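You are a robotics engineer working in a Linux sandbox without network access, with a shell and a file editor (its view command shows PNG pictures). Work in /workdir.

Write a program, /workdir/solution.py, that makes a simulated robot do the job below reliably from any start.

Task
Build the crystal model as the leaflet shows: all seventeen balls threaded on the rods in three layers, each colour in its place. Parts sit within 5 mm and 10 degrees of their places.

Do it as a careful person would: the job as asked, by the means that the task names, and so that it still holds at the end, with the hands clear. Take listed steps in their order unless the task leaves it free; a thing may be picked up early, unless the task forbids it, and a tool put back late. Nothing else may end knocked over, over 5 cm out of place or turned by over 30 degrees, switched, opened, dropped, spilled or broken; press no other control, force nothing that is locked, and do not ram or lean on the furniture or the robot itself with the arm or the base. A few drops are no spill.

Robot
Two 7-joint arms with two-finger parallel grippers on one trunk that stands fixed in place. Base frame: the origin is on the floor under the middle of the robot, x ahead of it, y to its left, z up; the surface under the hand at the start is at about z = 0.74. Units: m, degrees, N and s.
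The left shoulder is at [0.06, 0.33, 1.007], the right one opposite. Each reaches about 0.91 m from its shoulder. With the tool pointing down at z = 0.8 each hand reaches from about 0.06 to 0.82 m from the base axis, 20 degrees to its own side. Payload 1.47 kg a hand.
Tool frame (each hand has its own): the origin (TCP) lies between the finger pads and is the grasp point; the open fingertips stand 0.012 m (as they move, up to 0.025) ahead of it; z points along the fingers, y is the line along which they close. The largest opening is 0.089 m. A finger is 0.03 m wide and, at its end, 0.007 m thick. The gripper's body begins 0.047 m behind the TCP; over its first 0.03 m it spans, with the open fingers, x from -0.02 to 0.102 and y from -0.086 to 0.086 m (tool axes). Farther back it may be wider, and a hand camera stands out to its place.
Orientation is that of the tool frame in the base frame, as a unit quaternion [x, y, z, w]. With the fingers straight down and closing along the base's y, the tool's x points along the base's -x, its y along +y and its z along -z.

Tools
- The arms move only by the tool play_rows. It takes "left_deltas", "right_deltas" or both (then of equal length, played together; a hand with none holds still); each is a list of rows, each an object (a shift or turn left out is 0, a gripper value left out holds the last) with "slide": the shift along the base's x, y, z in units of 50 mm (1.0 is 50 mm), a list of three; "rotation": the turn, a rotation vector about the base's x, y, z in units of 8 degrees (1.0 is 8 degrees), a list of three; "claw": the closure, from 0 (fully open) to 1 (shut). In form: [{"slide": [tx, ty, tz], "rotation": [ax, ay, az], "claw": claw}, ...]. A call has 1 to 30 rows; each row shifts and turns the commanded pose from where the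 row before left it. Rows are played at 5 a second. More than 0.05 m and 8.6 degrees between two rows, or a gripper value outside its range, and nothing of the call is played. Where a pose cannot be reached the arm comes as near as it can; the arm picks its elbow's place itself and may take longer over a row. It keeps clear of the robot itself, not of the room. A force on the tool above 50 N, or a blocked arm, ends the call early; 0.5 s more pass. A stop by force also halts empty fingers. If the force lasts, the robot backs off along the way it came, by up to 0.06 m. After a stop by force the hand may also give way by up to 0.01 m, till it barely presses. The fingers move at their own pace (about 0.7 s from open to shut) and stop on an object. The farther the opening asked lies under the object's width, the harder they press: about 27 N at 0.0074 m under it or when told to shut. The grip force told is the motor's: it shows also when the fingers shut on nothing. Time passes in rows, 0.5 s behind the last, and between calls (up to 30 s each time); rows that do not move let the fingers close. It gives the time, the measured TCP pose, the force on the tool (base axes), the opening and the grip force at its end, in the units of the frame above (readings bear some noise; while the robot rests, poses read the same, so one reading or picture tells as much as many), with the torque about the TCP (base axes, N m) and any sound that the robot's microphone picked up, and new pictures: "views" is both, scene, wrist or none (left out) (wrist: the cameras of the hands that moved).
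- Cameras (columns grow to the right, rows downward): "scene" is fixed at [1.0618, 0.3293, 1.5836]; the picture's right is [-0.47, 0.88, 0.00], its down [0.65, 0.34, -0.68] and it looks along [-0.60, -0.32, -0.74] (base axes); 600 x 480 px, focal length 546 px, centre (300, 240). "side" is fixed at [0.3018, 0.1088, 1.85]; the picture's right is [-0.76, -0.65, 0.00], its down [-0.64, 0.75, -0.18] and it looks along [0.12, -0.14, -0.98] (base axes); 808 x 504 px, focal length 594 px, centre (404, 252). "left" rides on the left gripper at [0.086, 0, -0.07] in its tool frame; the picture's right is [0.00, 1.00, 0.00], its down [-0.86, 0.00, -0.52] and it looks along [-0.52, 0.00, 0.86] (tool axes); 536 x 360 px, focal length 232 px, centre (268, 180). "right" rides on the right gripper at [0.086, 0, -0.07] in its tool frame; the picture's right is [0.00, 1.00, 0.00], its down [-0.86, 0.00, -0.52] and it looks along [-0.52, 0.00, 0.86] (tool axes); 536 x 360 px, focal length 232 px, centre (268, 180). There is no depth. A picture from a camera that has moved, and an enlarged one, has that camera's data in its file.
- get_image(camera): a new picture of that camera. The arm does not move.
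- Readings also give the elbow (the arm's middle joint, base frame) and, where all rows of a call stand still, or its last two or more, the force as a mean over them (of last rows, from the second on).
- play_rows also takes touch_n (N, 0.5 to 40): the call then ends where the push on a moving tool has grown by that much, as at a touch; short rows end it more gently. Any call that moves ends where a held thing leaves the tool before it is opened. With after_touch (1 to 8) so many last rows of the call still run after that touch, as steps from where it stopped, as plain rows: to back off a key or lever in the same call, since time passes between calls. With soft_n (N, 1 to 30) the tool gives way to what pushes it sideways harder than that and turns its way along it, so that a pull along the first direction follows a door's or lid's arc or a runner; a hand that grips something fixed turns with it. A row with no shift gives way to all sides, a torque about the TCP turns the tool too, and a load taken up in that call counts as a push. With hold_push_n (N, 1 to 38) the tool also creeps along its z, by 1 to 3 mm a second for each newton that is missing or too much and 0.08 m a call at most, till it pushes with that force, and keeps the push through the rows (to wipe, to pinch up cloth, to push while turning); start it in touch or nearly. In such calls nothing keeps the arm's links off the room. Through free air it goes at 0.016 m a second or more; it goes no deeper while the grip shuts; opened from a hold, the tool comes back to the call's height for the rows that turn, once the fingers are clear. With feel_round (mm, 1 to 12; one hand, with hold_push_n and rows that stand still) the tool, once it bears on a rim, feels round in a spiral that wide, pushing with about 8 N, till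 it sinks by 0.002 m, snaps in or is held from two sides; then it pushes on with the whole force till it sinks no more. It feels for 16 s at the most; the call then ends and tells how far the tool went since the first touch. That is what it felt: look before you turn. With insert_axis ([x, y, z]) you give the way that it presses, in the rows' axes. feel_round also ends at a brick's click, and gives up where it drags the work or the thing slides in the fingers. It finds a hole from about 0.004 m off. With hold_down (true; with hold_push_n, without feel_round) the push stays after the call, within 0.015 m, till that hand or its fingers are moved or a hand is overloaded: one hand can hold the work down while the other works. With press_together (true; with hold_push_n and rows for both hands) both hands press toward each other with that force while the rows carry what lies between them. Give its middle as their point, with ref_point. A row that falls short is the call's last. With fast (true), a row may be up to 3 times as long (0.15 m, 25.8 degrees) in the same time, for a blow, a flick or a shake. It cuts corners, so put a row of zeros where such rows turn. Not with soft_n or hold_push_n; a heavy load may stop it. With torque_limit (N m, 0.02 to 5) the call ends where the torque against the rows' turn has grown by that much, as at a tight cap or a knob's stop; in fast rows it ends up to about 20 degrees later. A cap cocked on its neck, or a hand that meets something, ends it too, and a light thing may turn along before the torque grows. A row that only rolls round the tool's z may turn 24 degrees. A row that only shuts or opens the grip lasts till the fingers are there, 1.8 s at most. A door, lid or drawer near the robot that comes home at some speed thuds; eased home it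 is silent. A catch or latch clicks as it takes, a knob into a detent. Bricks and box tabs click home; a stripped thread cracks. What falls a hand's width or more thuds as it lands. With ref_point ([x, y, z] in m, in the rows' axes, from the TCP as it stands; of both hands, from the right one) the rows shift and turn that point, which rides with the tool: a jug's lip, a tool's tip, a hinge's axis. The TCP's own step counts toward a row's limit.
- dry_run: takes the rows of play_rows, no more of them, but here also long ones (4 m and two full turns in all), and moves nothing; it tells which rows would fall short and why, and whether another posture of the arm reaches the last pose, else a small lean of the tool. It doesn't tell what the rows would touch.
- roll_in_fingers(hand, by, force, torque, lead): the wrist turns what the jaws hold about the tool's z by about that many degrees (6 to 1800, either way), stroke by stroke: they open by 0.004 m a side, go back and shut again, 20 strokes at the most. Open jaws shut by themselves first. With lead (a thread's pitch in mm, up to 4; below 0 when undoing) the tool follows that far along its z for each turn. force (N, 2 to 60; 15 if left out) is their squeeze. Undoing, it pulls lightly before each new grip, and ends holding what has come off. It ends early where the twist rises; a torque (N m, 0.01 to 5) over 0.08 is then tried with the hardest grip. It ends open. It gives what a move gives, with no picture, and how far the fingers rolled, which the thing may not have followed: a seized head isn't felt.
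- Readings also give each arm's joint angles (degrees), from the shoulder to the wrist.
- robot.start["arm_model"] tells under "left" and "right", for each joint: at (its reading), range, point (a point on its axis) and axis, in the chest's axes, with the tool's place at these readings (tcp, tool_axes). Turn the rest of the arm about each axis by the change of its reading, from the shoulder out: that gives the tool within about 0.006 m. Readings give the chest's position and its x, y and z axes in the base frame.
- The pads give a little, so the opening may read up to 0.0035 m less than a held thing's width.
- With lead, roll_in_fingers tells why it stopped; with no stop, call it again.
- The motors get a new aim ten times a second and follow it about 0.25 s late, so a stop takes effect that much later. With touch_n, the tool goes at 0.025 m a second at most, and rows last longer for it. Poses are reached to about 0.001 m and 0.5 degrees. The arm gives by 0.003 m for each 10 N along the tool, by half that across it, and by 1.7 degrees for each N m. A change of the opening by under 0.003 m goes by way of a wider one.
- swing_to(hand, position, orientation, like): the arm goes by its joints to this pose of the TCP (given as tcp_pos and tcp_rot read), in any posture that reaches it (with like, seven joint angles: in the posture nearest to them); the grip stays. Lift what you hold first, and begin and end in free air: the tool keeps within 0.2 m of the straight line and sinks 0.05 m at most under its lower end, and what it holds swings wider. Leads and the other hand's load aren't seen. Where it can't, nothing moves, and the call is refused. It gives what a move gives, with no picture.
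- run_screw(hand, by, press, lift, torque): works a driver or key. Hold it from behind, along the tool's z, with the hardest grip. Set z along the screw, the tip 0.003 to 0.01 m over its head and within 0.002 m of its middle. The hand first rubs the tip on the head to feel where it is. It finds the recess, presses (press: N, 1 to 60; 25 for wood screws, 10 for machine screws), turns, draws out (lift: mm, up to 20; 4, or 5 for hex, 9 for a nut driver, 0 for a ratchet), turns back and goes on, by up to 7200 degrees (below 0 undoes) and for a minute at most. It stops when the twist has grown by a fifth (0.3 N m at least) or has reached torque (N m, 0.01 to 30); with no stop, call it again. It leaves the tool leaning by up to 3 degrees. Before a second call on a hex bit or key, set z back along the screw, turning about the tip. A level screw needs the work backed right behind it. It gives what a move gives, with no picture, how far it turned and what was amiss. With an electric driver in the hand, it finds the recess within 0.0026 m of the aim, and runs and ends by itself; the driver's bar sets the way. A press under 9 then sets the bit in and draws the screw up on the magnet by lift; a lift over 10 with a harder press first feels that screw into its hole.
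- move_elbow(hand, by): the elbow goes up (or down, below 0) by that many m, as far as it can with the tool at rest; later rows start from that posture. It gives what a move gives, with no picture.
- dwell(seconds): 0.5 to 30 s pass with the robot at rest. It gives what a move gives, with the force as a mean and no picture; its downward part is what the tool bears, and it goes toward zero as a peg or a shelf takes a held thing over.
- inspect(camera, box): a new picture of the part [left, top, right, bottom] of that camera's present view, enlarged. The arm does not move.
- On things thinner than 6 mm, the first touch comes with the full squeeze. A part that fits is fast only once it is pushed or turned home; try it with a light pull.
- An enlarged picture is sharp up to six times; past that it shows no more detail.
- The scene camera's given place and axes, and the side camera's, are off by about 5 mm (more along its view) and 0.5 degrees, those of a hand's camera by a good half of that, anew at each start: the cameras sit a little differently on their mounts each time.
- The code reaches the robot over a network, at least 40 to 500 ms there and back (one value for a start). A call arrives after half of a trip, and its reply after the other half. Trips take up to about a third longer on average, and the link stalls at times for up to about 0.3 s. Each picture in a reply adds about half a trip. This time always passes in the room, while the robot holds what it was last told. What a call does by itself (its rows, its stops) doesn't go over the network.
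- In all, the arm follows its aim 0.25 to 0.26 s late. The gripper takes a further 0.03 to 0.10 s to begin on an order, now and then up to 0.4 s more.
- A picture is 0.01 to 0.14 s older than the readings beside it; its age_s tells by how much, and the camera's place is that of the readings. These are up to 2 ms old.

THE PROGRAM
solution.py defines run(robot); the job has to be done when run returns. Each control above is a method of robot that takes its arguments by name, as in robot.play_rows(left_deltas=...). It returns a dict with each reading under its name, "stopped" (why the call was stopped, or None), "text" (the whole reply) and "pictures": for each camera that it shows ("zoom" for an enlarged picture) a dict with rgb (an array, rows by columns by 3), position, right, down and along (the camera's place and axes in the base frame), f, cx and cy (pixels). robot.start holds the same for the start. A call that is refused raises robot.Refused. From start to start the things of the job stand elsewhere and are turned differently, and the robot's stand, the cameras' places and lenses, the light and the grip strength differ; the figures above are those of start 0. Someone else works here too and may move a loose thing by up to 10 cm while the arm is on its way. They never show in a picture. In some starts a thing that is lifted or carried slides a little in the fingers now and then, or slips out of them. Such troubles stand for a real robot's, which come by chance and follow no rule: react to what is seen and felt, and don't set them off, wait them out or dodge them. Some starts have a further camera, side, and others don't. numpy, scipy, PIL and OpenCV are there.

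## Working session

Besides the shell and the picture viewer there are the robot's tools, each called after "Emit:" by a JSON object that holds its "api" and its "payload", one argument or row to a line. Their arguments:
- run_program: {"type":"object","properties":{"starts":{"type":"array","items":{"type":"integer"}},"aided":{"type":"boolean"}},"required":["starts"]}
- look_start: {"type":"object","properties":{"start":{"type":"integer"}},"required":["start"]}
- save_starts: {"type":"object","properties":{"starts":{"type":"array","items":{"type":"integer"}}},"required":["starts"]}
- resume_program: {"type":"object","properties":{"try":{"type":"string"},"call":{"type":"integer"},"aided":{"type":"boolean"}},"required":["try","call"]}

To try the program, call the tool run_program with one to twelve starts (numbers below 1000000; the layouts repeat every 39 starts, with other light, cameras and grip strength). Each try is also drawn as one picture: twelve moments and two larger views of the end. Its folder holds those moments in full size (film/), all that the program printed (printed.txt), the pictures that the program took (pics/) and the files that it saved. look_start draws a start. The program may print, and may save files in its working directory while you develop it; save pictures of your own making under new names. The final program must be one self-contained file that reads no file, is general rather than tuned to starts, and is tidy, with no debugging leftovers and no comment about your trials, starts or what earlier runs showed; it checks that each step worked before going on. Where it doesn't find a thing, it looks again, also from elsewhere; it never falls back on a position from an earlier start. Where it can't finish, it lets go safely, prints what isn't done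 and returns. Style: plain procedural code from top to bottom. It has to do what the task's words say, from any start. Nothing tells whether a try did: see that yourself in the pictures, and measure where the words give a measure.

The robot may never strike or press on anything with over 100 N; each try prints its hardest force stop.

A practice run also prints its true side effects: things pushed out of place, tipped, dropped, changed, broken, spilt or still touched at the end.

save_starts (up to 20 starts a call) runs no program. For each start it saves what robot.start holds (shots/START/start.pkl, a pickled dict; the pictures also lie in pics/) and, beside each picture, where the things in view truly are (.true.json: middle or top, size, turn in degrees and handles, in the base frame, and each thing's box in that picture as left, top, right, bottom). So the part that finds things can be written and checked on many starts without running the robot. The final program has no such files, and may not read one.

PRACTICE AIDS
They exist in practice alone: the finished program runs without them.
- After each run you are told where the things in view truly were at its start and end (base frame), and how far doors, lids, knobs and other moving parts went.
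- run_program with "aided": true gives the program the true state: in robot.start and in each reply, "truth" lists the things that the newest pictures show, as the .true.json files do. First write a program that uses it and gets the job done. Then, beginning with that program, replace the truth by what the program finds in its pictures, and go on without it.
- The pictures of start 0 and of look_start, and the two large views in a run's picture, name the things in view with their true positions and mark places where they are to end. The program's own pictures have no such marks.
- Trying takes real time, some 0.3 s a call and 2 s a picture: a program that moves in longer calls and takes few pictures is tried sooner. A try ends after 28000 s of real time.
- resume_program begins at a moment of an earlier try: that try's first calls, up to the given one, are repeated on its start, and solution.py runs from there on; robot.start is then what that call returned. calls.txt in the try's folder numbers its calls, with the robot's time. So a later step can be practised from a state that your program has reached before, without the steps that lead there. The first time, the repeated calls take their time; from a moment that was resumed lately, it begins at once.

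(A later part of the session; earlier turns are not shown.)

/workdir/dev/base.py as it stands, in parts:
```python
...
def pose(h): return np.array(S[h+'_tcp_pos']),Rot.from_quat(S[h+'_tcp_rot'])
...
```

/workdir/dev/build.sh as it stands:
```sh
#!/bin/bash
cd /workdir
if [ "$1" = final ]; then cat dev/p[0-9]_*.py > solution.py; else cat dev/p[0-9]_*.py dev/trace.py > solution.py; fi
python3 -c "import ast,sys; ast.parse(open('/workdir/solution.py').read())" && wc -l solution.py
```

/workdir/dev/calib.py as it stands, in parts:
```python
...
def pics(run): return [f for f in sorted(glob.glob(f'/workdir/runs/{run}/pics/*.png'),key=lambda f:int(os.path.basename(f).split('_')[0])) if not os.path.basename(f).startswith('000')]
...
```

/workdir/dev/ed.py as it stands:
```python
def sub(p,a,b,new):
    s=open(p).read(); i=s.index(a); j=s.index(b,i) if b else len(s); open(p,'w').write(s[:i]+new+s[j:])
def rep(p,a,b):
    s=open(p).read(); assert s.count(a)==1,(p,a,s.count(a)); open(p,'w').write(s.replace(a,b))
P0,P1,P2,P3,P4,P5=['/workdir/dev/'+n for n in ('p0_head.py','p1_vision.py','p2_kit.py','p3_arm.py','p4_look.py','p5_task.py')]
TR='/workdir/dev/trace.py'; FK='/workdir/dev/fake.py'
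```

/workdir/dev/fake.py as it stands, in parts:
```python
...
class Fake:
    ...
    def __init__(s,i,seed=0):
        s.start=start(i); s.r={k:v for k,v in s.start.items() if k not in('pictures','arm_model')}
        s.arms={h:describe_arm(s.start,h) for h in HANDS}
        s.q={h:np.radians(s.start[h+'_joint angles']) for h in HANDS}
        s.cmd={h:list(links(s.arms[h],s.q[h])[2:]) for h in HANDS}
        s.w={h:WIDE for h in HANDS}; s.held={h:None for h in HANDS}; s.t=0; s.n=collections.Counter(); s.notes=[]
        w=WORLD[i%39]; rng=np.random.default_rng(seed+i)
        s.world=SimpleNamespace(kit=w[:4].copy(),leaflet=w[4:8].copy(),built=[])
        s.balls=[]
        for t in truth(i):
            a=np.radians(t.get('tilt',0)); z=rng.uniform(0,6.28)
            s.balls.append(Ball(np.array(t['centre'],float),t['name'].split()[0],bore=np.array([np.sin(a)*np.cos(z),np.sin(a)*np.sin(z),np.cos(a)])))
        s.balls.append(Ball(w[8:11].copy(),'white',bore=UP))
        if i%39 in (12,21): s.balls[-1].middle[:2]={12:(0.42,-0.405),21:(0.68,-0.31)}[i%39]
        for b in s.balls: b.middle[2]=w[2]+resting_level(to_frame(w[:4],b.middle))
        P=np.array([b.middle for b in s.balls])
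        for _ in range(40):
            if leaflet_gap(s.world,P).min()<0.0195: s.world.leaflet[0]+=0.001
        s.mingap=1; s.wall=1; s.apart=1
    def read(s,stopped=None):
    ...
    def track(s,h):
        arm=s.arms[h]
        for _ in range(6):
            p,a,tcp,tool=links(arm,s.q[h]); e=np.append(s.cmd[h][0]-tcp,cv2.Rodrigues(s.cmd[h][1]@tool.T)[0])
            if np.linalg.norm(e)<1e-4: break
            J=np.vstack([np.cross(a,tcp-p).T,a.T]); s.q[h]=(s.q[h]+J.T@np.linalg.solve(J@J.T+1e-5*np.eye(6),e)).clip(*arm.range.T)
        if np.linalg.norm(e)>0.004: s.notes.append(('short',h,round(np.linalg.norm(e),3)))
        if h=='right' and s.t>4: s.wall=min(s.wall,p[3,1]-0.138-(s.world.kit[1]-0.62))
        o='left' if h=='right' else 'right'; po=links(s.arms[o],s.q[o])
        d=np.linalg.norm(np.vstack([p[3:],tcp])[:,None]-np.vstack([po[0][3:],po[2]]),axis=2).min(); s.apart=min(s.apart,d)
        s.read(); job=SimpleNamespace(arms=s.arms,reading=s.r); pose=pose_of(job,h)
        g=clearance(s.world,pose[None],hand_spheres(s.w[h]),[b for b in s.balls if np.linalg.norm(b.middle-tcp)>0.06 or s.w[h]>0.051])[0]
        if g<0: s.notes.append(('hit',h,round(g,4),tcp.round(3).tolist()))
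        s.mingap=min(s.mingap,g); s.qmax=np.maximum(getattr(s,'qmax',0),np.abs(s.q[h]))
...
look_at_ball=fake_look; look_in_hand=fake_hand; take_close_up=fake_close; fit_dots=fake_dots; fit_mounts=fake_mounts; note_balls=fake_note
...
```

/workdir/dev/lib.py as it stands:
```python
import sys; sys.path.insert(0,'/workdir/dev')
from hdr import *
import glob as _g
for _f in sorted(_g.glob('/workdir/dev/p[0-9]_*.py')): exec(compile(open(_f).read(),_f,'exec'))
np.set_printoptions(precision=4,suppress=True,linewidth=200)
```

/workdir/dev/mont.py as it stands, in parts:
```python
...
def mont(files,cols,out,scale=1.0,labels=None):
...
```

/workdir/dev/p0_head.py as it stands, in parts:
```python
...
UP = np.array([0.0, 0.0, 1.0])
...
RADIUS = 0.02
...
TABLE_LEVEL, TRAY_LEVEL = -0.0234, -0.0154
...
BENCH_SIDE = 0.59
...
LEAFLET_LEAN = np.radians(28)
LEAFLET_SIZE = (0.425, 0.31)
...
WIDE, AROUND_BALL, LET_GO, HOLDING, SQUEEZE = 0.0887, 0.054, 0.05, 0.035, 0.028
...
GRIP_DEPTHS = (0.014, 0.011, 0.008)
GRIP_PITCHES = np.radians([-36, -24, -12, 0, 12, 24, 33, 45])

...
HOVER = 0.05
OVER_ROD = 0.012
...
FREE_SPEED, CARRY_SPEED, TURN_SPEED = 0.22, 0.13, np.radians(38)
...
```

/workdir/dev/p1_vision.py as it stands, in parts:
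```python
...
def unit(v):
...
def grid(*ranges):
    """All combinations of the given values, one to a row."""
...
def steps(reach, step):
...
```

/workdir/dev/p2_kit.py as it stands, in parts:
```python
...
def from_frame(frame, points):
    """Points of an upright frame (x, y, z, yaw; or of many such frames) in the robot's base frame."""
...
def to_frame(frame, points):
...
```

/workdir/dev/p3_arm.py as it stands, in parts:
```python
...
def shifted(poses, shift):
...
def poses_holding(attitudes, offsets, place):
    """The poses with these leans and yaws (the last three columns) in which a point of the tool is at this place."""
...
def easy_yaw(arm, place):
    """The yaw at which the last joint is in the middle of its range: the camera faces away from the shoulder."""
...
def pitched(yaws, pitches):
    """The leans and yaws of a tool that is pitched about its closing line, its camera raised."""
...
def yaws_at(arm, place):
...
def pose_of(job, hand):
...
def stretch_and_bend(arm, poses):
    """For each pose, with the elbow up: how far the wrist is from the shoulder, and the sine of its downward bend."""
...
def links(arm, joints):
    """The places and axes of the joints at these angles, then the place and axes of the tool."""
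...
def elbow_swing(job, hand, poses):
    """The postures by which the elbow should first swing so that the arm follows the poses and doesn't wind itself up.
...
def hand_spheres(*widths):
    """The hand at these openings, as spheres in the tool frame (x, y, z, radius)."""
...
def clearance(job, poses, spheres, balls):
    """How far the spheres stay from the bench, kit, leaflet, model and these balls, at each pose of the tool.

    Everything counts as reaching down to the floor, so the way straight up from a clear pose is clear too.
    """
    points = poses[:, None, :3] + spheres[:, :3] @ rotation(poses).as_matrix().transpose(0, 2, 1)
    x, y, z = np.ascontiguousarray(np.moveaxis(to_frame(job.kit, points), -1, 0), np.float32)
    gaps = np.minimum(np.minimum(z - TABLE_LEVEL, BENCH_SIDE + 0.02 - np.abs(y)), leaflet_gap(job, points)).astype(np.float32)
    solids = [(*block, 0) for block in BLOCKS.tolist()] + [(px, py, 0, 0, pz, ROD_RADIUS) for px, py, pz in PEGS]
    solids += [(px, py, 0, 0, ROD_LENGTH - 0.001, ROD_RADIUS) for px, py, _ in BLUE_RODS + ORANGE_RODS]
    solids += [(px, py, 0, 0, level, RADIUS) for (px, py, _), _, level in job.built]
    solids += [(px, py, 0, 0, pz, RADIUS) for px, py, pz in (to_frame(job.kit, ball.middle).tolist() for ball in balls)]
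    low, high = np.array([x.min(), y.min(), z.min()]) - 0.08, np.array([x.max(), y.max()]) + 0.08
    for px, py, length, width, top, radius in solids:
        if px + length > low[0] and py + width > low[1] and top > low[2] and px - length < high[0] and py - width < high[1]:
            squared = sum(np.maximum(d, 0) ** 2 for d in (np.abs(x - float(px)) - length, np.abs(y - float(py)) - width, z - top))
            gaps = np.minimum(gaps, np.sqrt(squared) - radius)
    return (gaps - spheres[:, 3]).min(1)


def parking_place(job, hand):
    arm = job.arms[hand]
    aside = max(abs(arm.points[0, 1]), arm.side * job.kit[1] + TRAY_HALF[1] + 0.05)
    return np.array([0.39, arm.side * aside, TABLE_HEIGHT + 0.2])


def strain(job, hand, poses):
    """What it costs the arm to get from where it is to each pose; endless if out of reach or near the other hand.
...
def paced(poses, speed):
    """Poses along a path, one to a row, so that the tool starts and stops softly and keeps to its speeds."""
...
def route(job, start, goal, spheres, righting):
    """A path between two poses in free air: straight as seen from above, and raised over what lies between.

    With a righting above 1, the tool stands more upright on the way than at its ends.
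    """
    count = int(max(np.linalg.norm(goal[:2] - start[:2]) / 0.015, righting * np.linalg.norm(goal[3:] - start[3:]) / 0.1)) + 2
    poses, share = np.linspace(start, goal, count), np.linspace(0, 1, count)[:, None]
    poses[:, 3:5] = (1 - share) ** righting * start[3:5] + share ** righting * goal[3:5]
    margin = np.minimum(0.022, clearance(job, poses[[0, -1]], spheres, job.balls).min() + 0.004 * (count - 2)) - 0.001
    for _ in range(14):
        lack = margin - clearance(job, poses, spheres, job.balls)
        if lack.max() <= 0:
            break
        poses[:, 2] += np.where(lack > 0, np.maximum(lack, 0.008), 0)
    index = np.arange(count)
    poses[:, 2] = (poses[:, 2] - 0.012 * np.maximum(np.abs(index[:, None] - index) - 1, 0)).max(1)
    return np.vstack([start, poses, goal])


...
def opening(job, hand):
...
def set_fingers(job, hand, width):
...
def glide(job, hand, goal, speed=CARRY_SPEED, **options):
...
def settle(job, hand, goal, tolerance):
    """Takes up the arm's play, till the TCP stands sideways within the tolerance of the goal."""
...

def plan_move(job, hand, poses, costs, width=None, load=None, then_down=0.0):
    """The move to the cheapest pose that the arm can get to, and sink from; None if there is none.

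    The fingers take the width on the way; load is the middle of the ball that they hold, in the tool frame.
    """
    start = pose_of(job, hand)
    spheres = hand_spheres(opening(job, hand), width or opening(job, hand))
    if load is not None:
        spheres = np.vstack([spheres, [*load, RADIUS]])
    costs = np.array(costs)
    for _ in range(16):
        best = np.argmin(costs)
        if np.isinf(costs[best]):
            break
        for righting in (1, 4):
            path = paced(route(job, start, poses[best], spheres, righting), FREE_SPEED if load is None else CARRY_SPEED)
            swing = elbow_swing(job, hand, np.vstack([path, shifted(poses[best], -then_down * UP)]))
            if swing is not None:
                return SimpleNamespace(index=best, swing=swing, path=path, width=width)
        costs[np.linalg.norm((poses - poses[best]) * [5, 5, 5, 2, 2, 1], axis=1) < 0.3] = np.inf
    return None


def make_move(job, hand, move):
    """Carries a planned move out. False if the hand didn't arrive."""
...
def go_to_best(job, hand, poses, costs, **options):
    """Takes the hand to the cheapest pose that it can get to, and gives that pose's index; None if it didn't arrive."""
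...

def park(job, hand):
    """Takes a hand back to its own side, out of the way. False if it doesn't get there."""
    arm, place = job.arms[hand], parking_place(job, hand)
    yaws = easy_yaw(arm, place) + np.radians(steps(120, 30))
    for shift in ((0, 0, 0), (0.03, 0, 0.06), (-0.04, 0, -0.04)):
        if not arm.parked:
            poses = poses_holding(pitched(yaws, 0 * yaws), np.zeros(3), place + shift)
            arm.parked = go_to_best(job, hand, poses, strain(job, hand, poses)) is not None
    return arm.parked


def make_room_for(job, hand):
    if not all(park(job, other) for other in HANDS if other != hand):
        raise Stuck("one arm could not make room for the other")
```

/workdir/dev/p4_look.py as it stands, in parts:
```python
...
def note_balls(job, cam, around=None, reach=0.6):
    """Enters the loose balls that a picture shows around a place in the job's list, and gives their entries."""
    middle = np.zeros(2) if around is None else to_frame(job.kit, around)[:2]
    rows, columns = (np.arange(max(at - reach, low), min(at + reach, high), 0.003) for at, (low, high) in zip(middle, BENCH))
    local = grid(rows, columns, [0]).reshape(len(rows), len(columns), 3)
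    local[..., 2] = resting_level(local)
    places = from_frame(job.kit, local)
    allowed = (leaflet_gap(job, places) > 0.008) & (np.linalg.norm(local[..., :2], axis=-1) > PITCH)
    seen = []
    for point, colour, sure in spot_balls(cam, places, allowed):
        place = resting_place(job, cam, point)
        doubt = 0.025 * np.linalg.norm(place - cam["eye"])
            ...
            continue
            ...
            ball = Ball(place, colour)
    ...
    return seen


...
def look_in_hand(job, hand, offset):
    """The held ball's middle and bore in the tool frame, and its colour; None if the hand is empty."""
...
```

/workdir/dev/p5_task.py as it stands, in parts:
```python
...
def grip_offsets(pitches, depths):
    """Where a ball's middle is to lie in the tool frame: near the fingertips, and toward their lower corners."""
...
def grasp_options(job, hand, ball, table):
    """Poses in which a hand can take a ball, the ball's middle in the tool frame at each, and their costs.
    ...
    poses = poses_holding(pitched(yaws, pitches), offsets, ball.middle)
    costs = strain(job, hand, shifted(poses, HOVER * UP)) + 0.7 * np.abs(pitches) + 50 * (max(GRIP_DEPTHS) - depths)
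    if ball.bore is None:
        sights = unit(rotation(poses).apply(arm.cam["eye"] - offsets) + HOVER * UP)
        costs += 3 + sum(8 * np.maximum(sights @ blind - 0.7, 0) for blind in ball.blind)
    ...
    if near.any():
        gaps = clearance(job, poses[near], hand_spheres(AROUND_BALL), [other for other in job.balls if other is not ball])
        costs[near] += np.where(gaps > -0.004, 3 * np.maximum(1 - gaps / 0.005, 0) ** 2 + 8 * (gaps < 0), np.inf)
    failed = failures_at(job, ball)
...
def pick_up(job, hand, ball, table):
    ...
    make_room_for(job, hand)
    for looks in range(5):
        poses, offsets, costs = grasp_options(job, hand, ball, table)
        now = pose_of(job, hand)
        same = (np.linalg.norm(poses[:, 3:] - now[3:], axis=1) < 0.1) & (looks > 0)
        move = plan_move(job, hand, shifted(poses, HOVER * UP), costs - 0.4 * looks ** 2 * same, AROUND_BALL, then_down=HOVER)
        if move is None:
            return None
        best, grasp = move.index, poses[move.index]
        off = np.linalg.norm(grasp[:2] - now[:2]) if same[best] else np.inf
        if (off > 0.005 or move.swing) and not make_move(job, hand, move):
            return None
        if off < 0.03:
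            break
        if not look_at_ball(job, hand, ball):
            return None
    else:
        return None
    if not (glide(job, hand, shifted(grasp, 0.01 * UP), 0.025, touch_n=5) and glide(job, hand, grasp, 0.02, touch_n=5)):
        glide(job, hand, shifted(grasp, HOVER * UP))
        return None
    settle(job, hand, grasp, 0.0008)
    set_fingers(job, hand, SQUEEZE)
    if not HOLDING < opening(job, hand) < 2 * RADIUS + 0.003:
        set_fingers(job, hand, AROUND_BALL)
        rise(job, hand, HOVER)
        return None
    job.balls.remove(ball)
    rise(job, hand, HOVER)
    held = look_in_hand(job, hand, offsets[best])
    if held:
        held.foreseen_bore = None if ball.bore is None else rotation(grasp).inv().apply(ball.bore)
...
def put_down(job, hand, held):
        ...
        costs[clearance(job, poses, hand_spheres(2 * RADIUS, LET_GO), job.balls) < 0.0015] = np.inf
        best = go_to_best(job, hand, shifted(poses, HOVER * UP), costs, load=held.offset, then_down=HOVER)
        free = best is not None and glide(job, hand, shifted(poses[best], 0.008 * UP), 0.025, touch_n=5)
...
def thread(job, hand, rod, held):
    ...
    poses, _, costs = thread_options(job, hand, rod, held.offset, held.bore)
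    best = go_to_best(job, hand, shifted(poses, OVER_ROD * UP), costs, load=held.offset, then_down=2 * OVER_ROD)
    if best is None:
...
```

View /workdir/tmp/a.png

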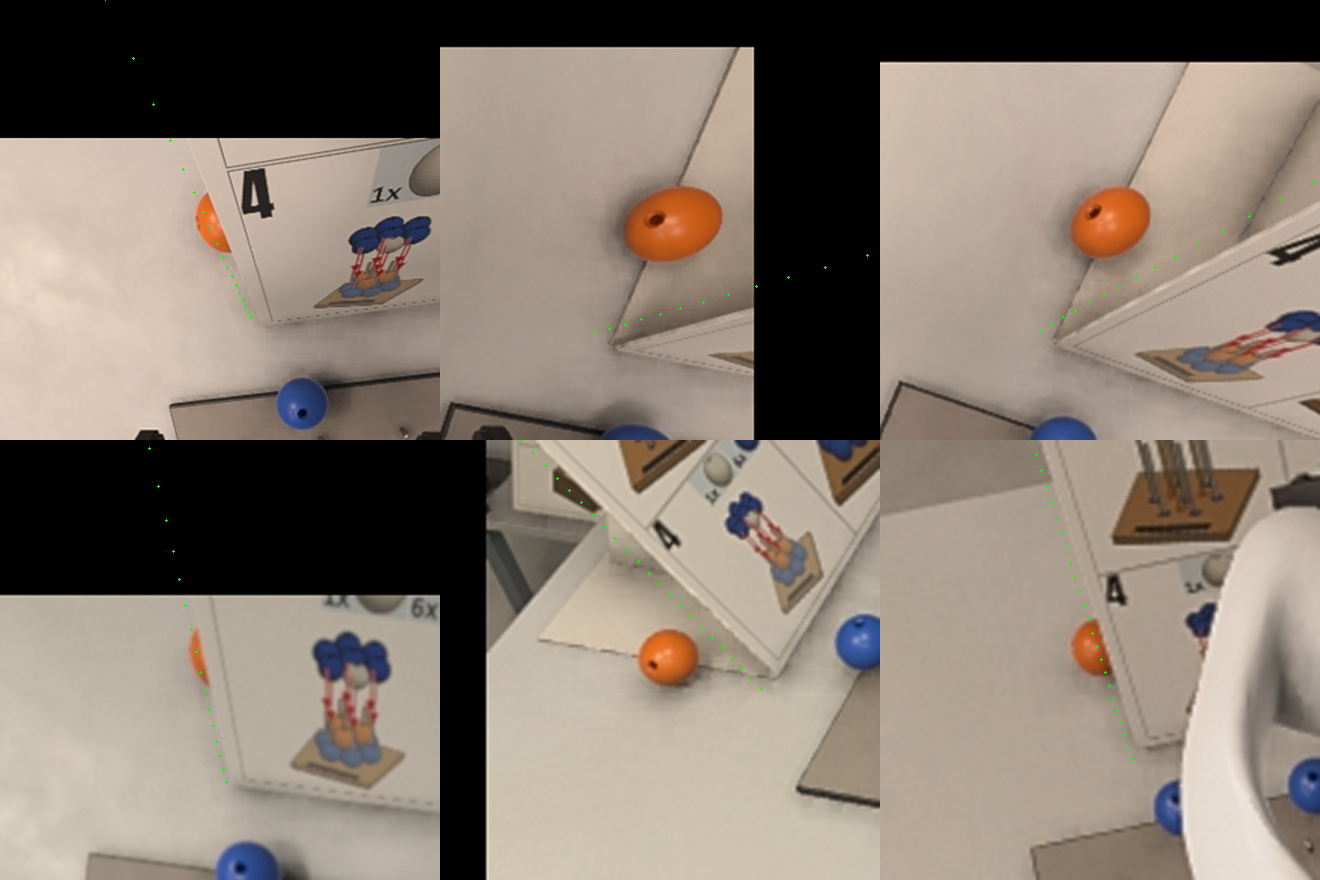

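```bash
cd /workdir; cat > tmp/t6.py <<'EOF'
exec(open('/workdir/dev/fake.py').read().split("if __name__")[0])
def leaflet_gap(job, points):
    x, y, z = np.moveaxis(to_frame(job.leaflet, points), -1, 0)
    before = z * np.sin(LEAFLET_LEAN) - x * np.cos(LEAFLET_LEAN)
    return np.hypot(np.maximum(np.abs(before+0.002)-0.002, 0), np.maximum(np.abs(y) - LEAFLET_SIZE[0] / 2, 0))
r=Fake(8); start_=r.start
for lf in ([0.753,0.056,0.74,-0.024],[0.76,0.054,0.739,-0.012]):
  job=SimpleNamespace(robot=r,reading=start_,arms=r.arms,kit=r.world.kit,leaflet=np.array(lf),balls=[],built=[],attempt=0,failures=[])
  b=np.array([0.831,0.273,0.76]); arm=job.arms['left']
  yaws,pitches,depths=grid(yaws_at(arm,b),np.radians([-60,-52,-45,-36,-24,24,33,45,52,60,68]),GRIP_DEPTHS).T
  off=grip_offsets(pitches,depths); P=poses_holding(pitched(yaws,pitches),off,b)
  g=clearance(job,P,hand_spheres(AROUND_BALL),[]); st,bend=stretch_and_bend(arm,P); st2,bend2=stretch_and_bend(arm,shifted(P,[0,0.04,0.05]))
  for k in np.flatnonzero((g>-0.003)&(st<0.655)&(bend>0.1)): print(np.degrees([yaws[k],pitches[k]]).round(),depths[k],'gap %.4f'%g[k],'st %.3f %.3f bend %.2f %.2f'%(st[k],st2[k],bend[k],bend2[k]))
  print()
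EOF
python3 tmp/t6.py
```

```text
[116.  52.] 0.008 gap -0.0026 st 0.626 0.629 bend 0.38 0.45
[116.  60.] 0.011 gap -0.0015 st 0.626 0.627 bend 0.26 0.33
[116.  60.] 0.008 gap 0.0009 st 0.625 0.627 bend 0.26 0.33
[116.  68.] 0.014 gap -0.0012 st 0.629 0.629 bend 0.15 0.21
[116.  68.] 0.011 gap 0.0013 st 0.628 0.628 bend 0.15 0.21
[116.  68.] 0.008 gap 0.0037 st 0.627 0.627 bend 0.15 0.22

[116.  52.] 0.011 gap -0.0026 st 0.627 0.630 bend 0.38 0.45
[116.  52.] 0.008 gap -0.0003 st 0.626 0.629 bend 0.38 0.45
[116.  60.] 0.014 gap -0.0021 st 0.627 0.628 bend 0.26 0.33
[116.  60.] 0.011 gap 0.0005 st 0.626 0.627 bend 0.26 0.33
[116.  60.] 0.008 gap 0.0016 st 0.625 0.627 bend 0.26 0.33
[116.  68.] 0.014 gap 0.0005 st 0.629 0.629 bend 0.15 0.21
[116.  68.] 0.011 gap 0.0025 st 0.628 0.628 bend 0.15 0.21
[116.  68.] 0.008 gap 0.0020 st 0.627 0.627 bend 0.15 0.22
```

```bash
cd /workdir; cat > tmp/e4.py <<'EOF'
import sys; sys.path.insert(0,'/workdir/dev')
from ed import *
rep(P0,'np.radians([-36, -24, -12, 0, 12, 24, 33, 45])','np.radians([-36, -24, -12, 0, 12, 24, 33, 45, 53, 61])')
sub(P3,'def leaflet_gap','    points = poses[:, None, :3]','''def leaflet_gap(job, points, hollow=False):
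    """How far points are from the leaflet. Unless it is taken as hollow, all that lies behind the sheet counts as solid."""
    x, y, z = np.moveaxis(to_frame(job.leaflet, points), -1, 0)
    before = z * np.sin(LEAFLET_LEAN) - x * np.cos(LEAFLET_LEAN)
    before = np.maximum(np.abs(before + 0.002) - 0.002 if hollow else before, z - LEAFLET_SIZE[1] * np.cos(LEAFLET_LEAN))
    return np.hypot(np.maximum(before, 0), np.maximum(np.abs(y) - LEAFLET_SIZE[0] / 2, 0))


def way_out(job, place):
    """The shift from a ball's place to where the hand hovers: up, and out from under the leaflet's edge."""
    x, y, _ = to_frame(job.leaflet, place)
    aside = np.sign(y) * max(LEAFLET_SIZE[0] / 2 + 0.045 - abs(y), 0) if x > 0.015 else 0
    return from_frame(job.leaflet * [0, 0, 0, 1], [0, aside, HOVER])


def clearance(job, poses, spheres, balls, hollow=False):
    """How far the spheres stay from the bench and its sides, the kit, leaflet, model and these balls, at each pose.

    Everything counts as reaching down to the floor, so the way straight up from a clear pose is clear too.
    """
''')
rep(P3,'''    gaps = np.minimum(np.minimum(z - TABLE_LEVEL, BENCH_SIDE + 0.02 - np.abs(y)), leaflet_gap(job, points)).astype(np.float32)
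''','''    gaps = np.minimum(z - TABLE_LEVEL, BENCH_SIDE + 0.02 - np.abs(y))
    gaps = np.minimum(gaps, leaflet_gap(job, points, hollow), dtype=np.float32)
''')
rep(P3,'''    """A path between two poses in free air: straight as seen from above, and raised over what lies between.

    With a righting above 1, the tool stands more upright on the way than at its ends.
''','''    """A path between two poses in free air: straight as seen from above, and raised over what lies between.

    With a righting above 1, the tool stands more upright on the way than at its ends. None if it passes the bench's side.
''')
rep(P3,'''    margin = np.minimum(0.022, clearance(job, poses[[0, -1]], spheres, job.balls).min() + 0.004 * (count - 2)) - 0.001
''','''    sideways = clearance(job, shifted(poses, UP), spheres, [])
    if sideways.min() < min(sideways[0], 0) - 0.005:
        return None
    margin = min(0.022, clearance(job, poses[[0, -1]], spheres, job.balls).min() + 0.004 * (count - 2))
    margin = np.minimum(margin, sideways) - 0.001
''')
rep(P3,'''def plan_move(job, hand, poses, costs, width=None, load=None, then_down=0.0):
    """The move to the cheapest pose that the arm can get to, and sink from; None if there is none.
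''','''def plan_move(job, hand, poses, costs, width=None, load=None, onward=(0, 0, 0)):
    """The move to the cheapest pose that the arm can get to, and shift onward from; None if there is none.
''')
rep(P3,'''            path = paced(route(job, start, poses[best], spheres, righting), FREE_SPEED if load is None else CARRY_SPEED)
            swing = elbow_swing(job, hand, np.vstack([path, shifted(poses[best], -then_down * UP)]))
''','''            path = route(job, start, poses[best], spheres, righting)
            if path is None:
                continue
            path = paced(path, FREE_SPEED if load is None else CARRY_SPEED)
            swing = elbow_swing(job, hand, np.vstack([path, shifted(poses[best], onward)]))
''')
sub(P3,'def park(job, hand)','def make_room_for','''def park(job, hand):
    """Takes a hand back to its own side, out of the way. False if it doesn't get there."""
    arm, place = job.arms[hand], parking_place(job, hand)
    yaws = easy_yaw(arm, place) + np.radians(steps(120, 30))
    for shift in ((0, 0, 0), (0.03, 0, 0.06), (-0.04, 0, -0.04)) * 2:
        if arm.parked:
            break
        poses = poses_holding(pitched(yaws, 0 * yaws), np.zeros(3), place + shift)
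        arm.parked = go_to_best(job, hand, poses, strain(job, hand, poses)) is not None
        if not arm.parked:
            now = pose_of(job, hand)
            glide(job, hand, shifted(now, 0.03 * unit(unit(place - now[:3]) + 0.8 * UP)), 0.025, touch_n=5)
    return arm.parked


''')
rep(P4,'leaflet_gap(job, places) > 0.008','leaflet_gap(job, places) > 0')
rep(P5,'''    arm = job.arms[hand]
    yaws, pitches, column = grid''','''    arm, way = job.arms[hand], way_out(job, ball.middle)
    yaws, pitches, column = grid''')
rep(P5,'''    costs = strain(job, hand, shifted(poses, HOVER * UP)) + 0.7 * np.abs(pitches) + 50 * (max(GRIP_DEPTHS) - depths)
''','''    costs = strain(job, hand, shifted(poses, way)) + 0.7 * np.abs(pitches) + 2 * (pitches > 0.8) + 50 * (max(GRIP_DEPTHS) - depths)
''')
rep(P5,'offsets) + HOVER * UP)','offsets) + way)')
rep(P5,'''        gaps = clearance(job, poses[near], hand_spheres(AROUND_BALL), [other for other in job.balls if other is not ball])
''','''        others = [other for other in job.balls if other is not ball]
        gaps = clearance(job, poses[near], hand_spheres(AROUND_BALL), others, hollow=way[:2].any())
''')
sub(P5,'    for looks in range(5):','    held = look_in_hand(job, hand, offsets[best])','''    for looks in range(5):
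        poses, offsets, costs = grasp_options(job, hand, ball, table)
        now, way = pose_of(job, hand), way_out(job, ball.middle)
        same = (np.linalg.norm(poses[:, 3:] - now[3:], axis=1) < 0.1) & (looks > 0)
        move = plan_move(job, hand, shifted(poses, way), costs - 0.4 * looks ** 2 * same, AROUND_BALL, onward=-way)
        if move is None:
            park(job, hand)
            return None
        best, grasp, hover = move.index, poses[move.index], move.path[-1]
        off = np.linalg.norm(hover[:2] - now[:2]) if same[best] else np.inf
        if (off > 0.005 or move.swing) and not make_move(job, hand, move):
            return None
        if off < 0.03:
            break
        if not look_at_ball(job, hand, ball):
            return None
    else:
        return None
    if not (glide(job, hand, shifted(grasp, 0.2 * way), 0.025, touch_n=5) and glide(job, hand, grasp, 0.02, touch_n=5)):
        glide(job, hand, hover)
        return None
    settle(job, hand, grasp, 0.0008)
    set_fingers(job, hand, SQUEEZE)
    if not HOLDING < opening(job, hand) < 2 * RADIUS + 0.003:
        set_fingers(job, hand, AROUND_BALL)
        glide(job, hand, hover)
        return None
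    job.balls.remove(ball)
    glide(job, hand, hover)
''')
rep(P5,'load=held.offset, then_down=HOVER)','load=held.offset, onward=-HOVER * UP)')
rep(P5,'load=held.offset, then_down=2 * OVER_ROD)','load=held.offset, onward=-2 * OVER_ROD * UP)')
rep(FK,'''            if leaflet_gap(s.world,P).min()<0.0195: s.world.leaflet[0]+=0.001''','''            if leaflet_gap(s.world,P,True).min()<0.0195: s.world.leaflet[0]+=0.001''')
rep(FK,"or s.w[h]>0.051])[0]","or s.w[h]>0.051],True)[0]")
EOF
cat > tmp/t7.py <<'EOF'
exec(open('/workdir/dev/fake.py').read().split("if __name__")[0])
r=Fake(16); r.q['left']=np.radians([-5.0, 48.0, -15.0, 73.0, 27.0, 57.0, -78.0]); r.w['left']=0.054; r.cmd['left']=list(links(r.arms['left'],r.q['left'])[2:])
job=SimpleNamespace(robot=r,reading=r.read(),arms=r.arms,kit=r.world.kit,leaflet=r.world.leaflet,balls=r.balls,built=[],attempt=0,failures=[])
p=pose_of(job,'left'); print(p, route(job,p,np.array([0.39,0.35,0.94,0,0,p[5]]),hand_spheres(0.054),1)[:5])
print(park(job,'left'),r.t)
EOF
python3 tmp/t7.py; python3 tmp/e4.py; python3 tmp/t7.py; python3 dev/fake.py -v 8 > tmp/log.txt; tail -1 tmp/log.txt; grep -A22 "choose.*0.831" tmp/log.txt | grep -v "swing None" | cut -c1-170 | head -24
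```

```text
[ 0.7296  0.4692  0.8259 -0.1656 -0.1471  2.2852] [[ 0.7296  0.4692  0.8259 -0.1656 -0.1471  2.2852]
 [ 0.7296  0.4692  1.1235 -0.1656 -0.1471  2.2852]
 [ 0.7155  0.4642  1.1235 -0.1587 -0.141   2.2852]
 [ 0.7013  0.4593  1.1115 -0.1518 -0.1348  2.2852]
 [ 0.6872  0.4543  1.0995 -0.1449 -0.1287  2.2852]]
False 0
[ 0.7296  0.4692  0.8259 -0.1656 -0.1471  2.2852] [[ 0.7296  0.4692  0.8259 -0.1656 -0.1471  2.2852]
 [ 0.7296  0.4692  0.8307 -0.1656 -0.1471  2.2852]
 [ 0.7155  0.4642  0.8354 -0.1587 -0.141   2.2852]
 [ 0.7013  0.4593  0.8402 -0.1518 -0.1348  2.2852]
 [ 0.6872  0.4543  0.8449 -0.1449 -0.1287  2.2852]]
True 3.0000000000000004
8 built 17 t 591 cpu 20 grips 19 looks 20 sw 9 d8 7 gap -0.0025 wall 0.035 apart 0.29 [62. 73.] short 0
 334.8 p0 choose ('orange', [0.831, 0.273, 0.7595], [0.0, 0.0, 1.0], 1) left 9.13
 334.8 p0 choose None None inf
 334.8 p0   plan left ([0.8273, 0.3213, 0.8223, -55.0, -27.0, 116.0], (9.13)) best 9.13
 339.0 p0   went left  at [0.8273, 0.3213, 0.8223] q [-12.0, 70.0, -2.0, 48.0, 71.0, 67.0, -111.0]
 339.0 p0   look True ('orange', [0.831, 0.273, 0.7595], None, 1)
 339.0 p0   plan left ([0.8273, 0.3213, 0.8223, -55.0, -27.0, 116.0], (10.28)) best 10.28
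 346.0 p0     fingers 0.028 at [0.8264, 0.2826, 0.7723] F [0.3, 0.1, 0.8]
 348.6 p0   in hand ('orange', [-6.0, 0.0, 15.5], [0.52, 0.85, -0.07]) was [-6.0, 0.0, 15.5] w 0.0395
 348.6 p0   plan left FAILED best inf
 348.6 p0 threaded False [0.0, -0.0, -0.0]
 348.6 p0 put down
 348.6 p0   plan left ([0.4157, 0.0195, 0.8251, -17.0, 10.0, 118.0], (5.93)) best 5.93
 356.8 p0   went left  at [0.4157, 0.0194, 0.8251] q [40.0, 13.0, -5.0, 128.0, 32.0, 43.0, -52.0]
 362.6 p0     fingers 0.05 at [0.4156, 0.0194, 0.7711] F [0.3, 0.1, 0.8]
 365.0 p0 === step 9 orange [-0.024, 0.0] known 8
 365.0 p0 choose ('orange', [0.4099, 0.0199, 0.7555], [-0.46, -0.79, 0.4], 1.0) left 1.36
 365.0 p0   plan left ([0.4077, 0.0163, 0.8215, 31.0, -19.0, 58.0], (1.36)) best 1.36
 368.4 p0   went left  at [0.4077, 0.0163, 0.8216] q [63.0, 23.0, -8.0, 115.0, -34.0, 62.0, -45.0]
 368.4 p0   look True ('orange', [0.41, 0.02, 0.7595], [0.46, 0.79, -0.4], 1)
 368.4 p0   plan left ([0.4077, 0.0163, 0.8256, 31.0, -19.0, 58.0], (0.63)) best 0.63
 374.6 p0     fingers 0.028 at [0.4077, 0.0163, 0.7756] F [0.3, 0.1, 0.8]
 377.0 p0   in hand ('orange', [6.0, -0.0, 15.5], [0.5, -0.02, -0.86]) was [6.0, -0.0, 15.5] w 0.0395
 377.0 p0   plan left ([0.552, 0.0323, 0.9136, -28.0, -10.0, 108.0], (0.31)) best 0.31
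```

```bash
cd /workdir; dev/build.sh; python3 dev/rel.py $(cd runs; ls -d 012*) | cut -c1-110; grep -E "kit " runs/012_start160/log.txt | tail -1; grep -E "STOP|threaded|SEARCH|look False" runs/012_start160/log.txt | sed 's/stopped in row.*TOUCH//' | cut -c1-150 | head -32; grep -h "noted" runs/012_start1*/log.txt | awk '$1<100' | cut -c1-80 | head -40 | tr '\n' ';' | sed "s/'//g; s/  */ /g"
```

```text
1346 solution.py
012_start157 left 6 offy -0.2 d [-0.1  0.1] F [ 0.4 -0.7] sdF [1.5 0.6] stops [] white []
012_start157 right 11 offy -0.3 d [-0.   0.1] F [ 0.5 -0.5] sdF [0.9 1.4] stops [3] white [([0.8, -0.7, 10.8],
012_start159 left 5 offy -0.2 d [-0.  -0.1] F [-0.  -0.7] sdF [0.7 0.9] stops [] white []
012_start159 right 12 offy 0.1 d [0. 0.] F [0.5 0. ] sdF [0.9 1.2] stops [] white [([0.0, -0.1, 9.4], [0.2, -0
012_start160 left 7 offy -0.4 d [0.2 0.1] F [ 0.4 -0.7] sdF [0.7 0.4] stops [] white []
012_start160 right 10 offy 0.3 d [ 0.1 -0.1] F [-0.4 -0.5] sdF [1.1 1.3] stops [3, 6] white [([-2.6, 0.2, 10.6
012_start163 left 6 offy -0.1 d [-0.1  0.1] F [-0.4  0.5] sdF [1.3 1.5] stops [1] white []
012_start163 right 11 offy -0.3 d [0.2 0.1] F [1.  0.2] sdF [1.4 1.4] stops [] white [([0.5, -0.5, 9.3], [0.6,
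012_start164 left 9 offy 0.1 d [ 0.2 -0.1] F [ 0.  -0.9] sdF [1.  1.4] stops [] white []
012_start165 left 8 offy 0.2 d [-0. -0.] F [0.6 0. ] sdF [1.  1.2] stops [] white []
012_start165 right 9 offy -0.3 d [0.2 0.1] F [ 0.6 -0.5] sdF [1.1 0.8] stops [] white [([-1.0, -0.3, 11.2], [0
012_start166 left 10 offy -0.1 d [ 0.2 -0. ] F [-0.2  0. ] sdF [1.3 0.9] stops [] white [([-4.6, 0.0, 12.6], [
012_start166 right 7 offy 0.1 d [-0.1 -0.2] F [ 0.1 -0.1] sdF [1.1 1. ] stops [1] white []
012_start167 left 10 offy 0.1 d [-0.  0.] F [ 0.3 -0. ] sdF [0.5 0.5] stops [1] white []
012_start167 right 7 offy 0.1 d [0.3 0.1] F [ 1.4 -0.1] sdF [1.  0.8] stops [] white [([0.1, 0.2, 10.2], [-0.2
012_start168 left 7 offy 0.1 d [ 0.2 -0.1] F [0.5 0.3] sdF [1.7 1.2] stops [] white []
012_start168 right 10 offy 0.4 d [ 0.2 -0.1] F [1.3 0.3] sdF [1.3 1.4] stops [] white [([-1.2, 0.1, 10.2], [0.
012_start169 left 6 offy 0.3 d [ 0.  -0.1] F [-0.   0.2] sdF [1.7 1.1] stops [3] white []
012_start169 right 11 offy -0.5 d [-0.   0.2] F [ 0.5 -0. ] sdF [1.1 0.7] stops [1, 1] white [([0.8, -0.7, 9.5
012_start171 left 11 offy 0.0 d [ 0.2 -0.1] F [1.2 0.8] sdF [1.3 1.1] stops [] white [([-5.8, 0.1, 11.7], [0.2
012_start171 right 6 offy 0.0 d [-0. -0.] F [-0.2 -0.5] sdF [1. 1.] stops [] white []
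012_start172 left 2 offy 0.1 d [-0.1  0. ] F [ 0.7 -0.1] sdF [1.  0.8] stops [] white []
012_start172 right 6 offy -0.5 d [-0.2  0.1] F [ 0.8 -0.1] sdF [1.3 1.7] stops [1] white []
  51.2 p12   kit 6 [0.6307, -0.0301, 0.7634, -0.0002] {'left': [3.0, 2.8, -0.3, -4.9, 0.7, -6.4, -0.5, 0.4, 0.4], 'right': [-0.6, -1.9, 3.9, -2.7, -2.2, -1.5, 0.5, -0.4, -0.4]} 0.29
  77.1 p19 threaded True [-0.1, -0.2, -0.0]
 100.4 p24 threaded True [-0.1, -0.2, -0.0]
 120.6 p28     STOP right  at [0.4662, -0.3798, 0.7711, -0.0, 0.0, 183.0] aim [0.4663, -0.3796, 0.7675, 0.0, 0.0, 183.0] F [1.0, 0.5, 0.6] w 0.0397
 142.4 p32 threaded True [-0.4, -0.3, -0.0]
 162.5 p37 threaded True [-0.5, 0.3, -0.0]
 182.4 p42 threaded True [-0.3, -0.3, -0.0]
 202.2 p47 threaded True [0.1, -0.5, -0.0]
 227.0 p52 threaded True [0.0, 0.2, -0.0]
 246.7 p57 threaded True [-0.0, 0.3, -0.0]
 268.3 p62 threaded True [0.1, 0.4, 0.0]
 290.7 p67     STOP right  at [0.6075, -0.0283, 0.9038, 1.0, 1.0, 259.0] aim [0.6075, -0.0295, 0.8982, 1.0, 1.0, 259.0] F [-0.6, 0.5, -0.7] w 0.0392
 296.2 p68     STOP right  at [0.6073, -0.0299, 0.9036, 3.0, 0.0, 259.0] aim [0.6074, -0.0302, 0.8981, 3.0, 0.0, 259.0] F [-0.1, 0.0, 0.0] w 0.0392
 301.2 p69     STOP right  at [0.6084, -0.0292, 0.9047, 3.0, 1.0, 259.0] aim [0.6089, -0.0301, 0.8981, 3.0, 0.0, 259.0] F [-1.1, 1.2, 1.4] w 0.0392
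 310.2 p70 threaded True [0.5, -1.1, 0.0]
 333.2 p75 threaded True [1.1, -0.9, -0.0]
 355.9 p80 threaded True [0.2, 0.8, 0.0]
 379.7 p87 threaded True [0.5, 0.7, 0.1]
 402.8 p92 threaded True [0.8, 0.6, 0.1]
 425.9 p97 threaded True [0.7, 0.4, 0.1]
 461.0 p104     STOP right  at [0.5918, -0.0024, 0.8989, -27.0, -14.0, 131.0] aim [0.5926, -0.0029, 0.8926, -27.0, -14.0, 131.0] F [-0.6, -0.3, 0.0] w
 466.7 p105     STOP right  at [0.592, -0.0028, 0.8987, -26.0, -15.0, 131.0] aim [0.5926, -0.003, 0.8925, -26.0, -15.0, 131.0] F [-1.5, -0.3, 0.6] w 0
 471.5 p106     STOP right  at [0.5941, -0.0027, 0.9008, -26.0, -15.0, 131.0] aim [0.5941, -0.0029, 0.8926, -27.0, -14.0, 131.0] F [0.6, -0.3, 0.2] w 
 477.9 p107     STOP right  at [0.5909, -0.0023, 0.898, -27.0, -15.0, 131.0] aim [0.5913, -0.002, 0.8926, -27.0, -15.0, 131.0] F [-0.9, -0.9, 0.5] w 0
 486.1 p108     STOP right  at [0.5922, -0.0044, 0.8985, -27.0, -14.0, 131.0] aim [0.5931, -0.0044, 0.8926, -27.0, -14.0, 131.0] F [-0.3, -0.2, 1.4] w
 492.1 p109     STOP right  at [0.5927, -0.0017, 0.8996, -29.0, -16.0, 131.0] aim [0.5928, -0.0012, 0.8929, -29.0, -16.0, 131.0] F [-1.2, -0.6, 1.2] w
 500.0 p110 threaded True [0.8, -0.2, -0.1]
 502.9 p112   look False ('white', [0.4635, -0.1997, 0.7595], [0.0, 0.0, 1.0], (0.5))
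 502.9 p112 SEARCH white
 599.9 p141 threaded True [0.7, -0.7, -0.1]
 69.0 p13 noted 9 known {blue: 7, orange: 1, white: 1}; 69.0 p14 noted 15 known {blue: 12, orange: 3, white: 1}; 69.0 p15 noted 14 known {blue: 12, orange: 3, white: 1}; 63.3 p13 noted 15 known {blue: 11, orange: 3, white: 1}; 63.3 p14 noted 15 known {blue: 13, orange: 3, white: 1}; 63.3 p15 noted 13 known {blue: 13, orange: 3, white: 1}; 55.8 p13 noted 7 known {blue: 7, orange: 0, white: 0}; 55.8 p14 noted 15 known {blue: 12, orange: 3, white: 0}; 55.8 p15 noted 13 known {blue: 13, orange: 3, white: 1}; 65.9 p13 noted 10 known {blue: 8, orange: 1, white: 1}; 65.9 p14 noted 15 known {blue: 13, orange: 2, white: 2}; 65.9 p15 noted 12 known {blue: 13, orange: 3, white: 2}; 56.8 p13 noted 11 known {blue: 9, orange: 1, white: 1}; 56.8 p14 noted 17 known {blue: 14, orange: 3, white: 1}; 56.8 p15 noted 14 known {blue: 14, orange: 3, white: 2}; 57.6 p13 noted 10 known {blue: 8, orange: 2, white: 0}; 57.6 p14 noted 17 known {blue: 13, orange: 3, white: 1}; 57.6 p15 noted 11 known {blue: 13, orange: 3, white: 1}; 52.5 p13 noted 11 known {blue: 7, orange: 3, white: 1}; 52.5 p14 noted 15 known {blue: 13, orange: 3, white: 1}; 52.5 p15 noted 13 known {blue: 13, orange: 3, white: 1}; 63.7 p13 noted 14 known {blue: 10, orange: 3, white: 1}; 63.7 p14 noted 17 known {blue: 13, orange: 3, white: 1}; 63.7 p15 noted 14 known {blue: 13, orange: 3, white: 2}; 53.5 p13 noted 9 known {blue: 9, orange: 0, white: 0}; 53.5 p14 noted 6 known {blue: 9, orange: 1, white: 1}; 53.5 p15 noted 11 known {blue: 13, orange: 2, white: 1}; 72.4 p13 noted 13 known {blue: 9, orange: 3, white: 1}; 72.4 p14 noted 17 known {blue: 13, orange: 3, white: 1}; 72.4 p15 noted 13 known {blue: 13, orange: 3, white: 1}; 54.0 p13 noted 12 known {blue: 10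, orange: 1, white: 1}; 54.0 p14 noted 17 known {blue: 13, orange: 3, white: 1}; 54.0 p15 noted 12 known {blue: 13, orange: 3, white: 1}; 59.6 p13 noted 10 known {blue: 9, orange: 0, white: 1}; 59.6 p14 noted 13 known {blue: 11, orange: 3, white: 1}; 59.6 p15 noted 11 known {blue: 12, orange: 3, white: 1};
```

```bash
cd /workdir; grep -n -A3 -E "choose \('white|look .* \('white" runs/012_start160/log.txt | grep -E "choose|look" | cut -c1-150; python3 - <<'EOF'
exec(open('/workdir/dev/calib.py').read().split("if __name__")[0])
P=pics('012_start160'); print(len(P),P[111],P[112:114])
ims=[cv2.resize(cv2.imread(f),(536,360)) for f in (P[13],P[14],P[111],P[112],P[113],P[-4])]
mont(ims,3,'tmp/a.png',1)
EOF
```

```text
338: 500.0 p111 choose ('white', [0.4635, -0.1997, 0.7595], [0.0, 0.0, 1.0], (0.5)) right 0.54
341: 502.9 p112   look False ('white', [0.4635, -0.1997, 0.7595], [0.0, 0.0, 1.0], (0.5))
398: 575.4 p137 choose ('white', [0.4623, -0.198, 0.7595], [0.0, 0.0, 1.0], (0.58)) right 2.35
403: 581.0 p139   look True ('white', [0.4631, -0.1967, 0.7595], [0.02, 0.01, 1.0], (0.58))
142 /workdir/runs/012_start160/pics/417_right.png ['/workdir/runs/012_start160/pics/418_scene.png', '/workdir/runs/012_start160/pics/419_side.png']
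```

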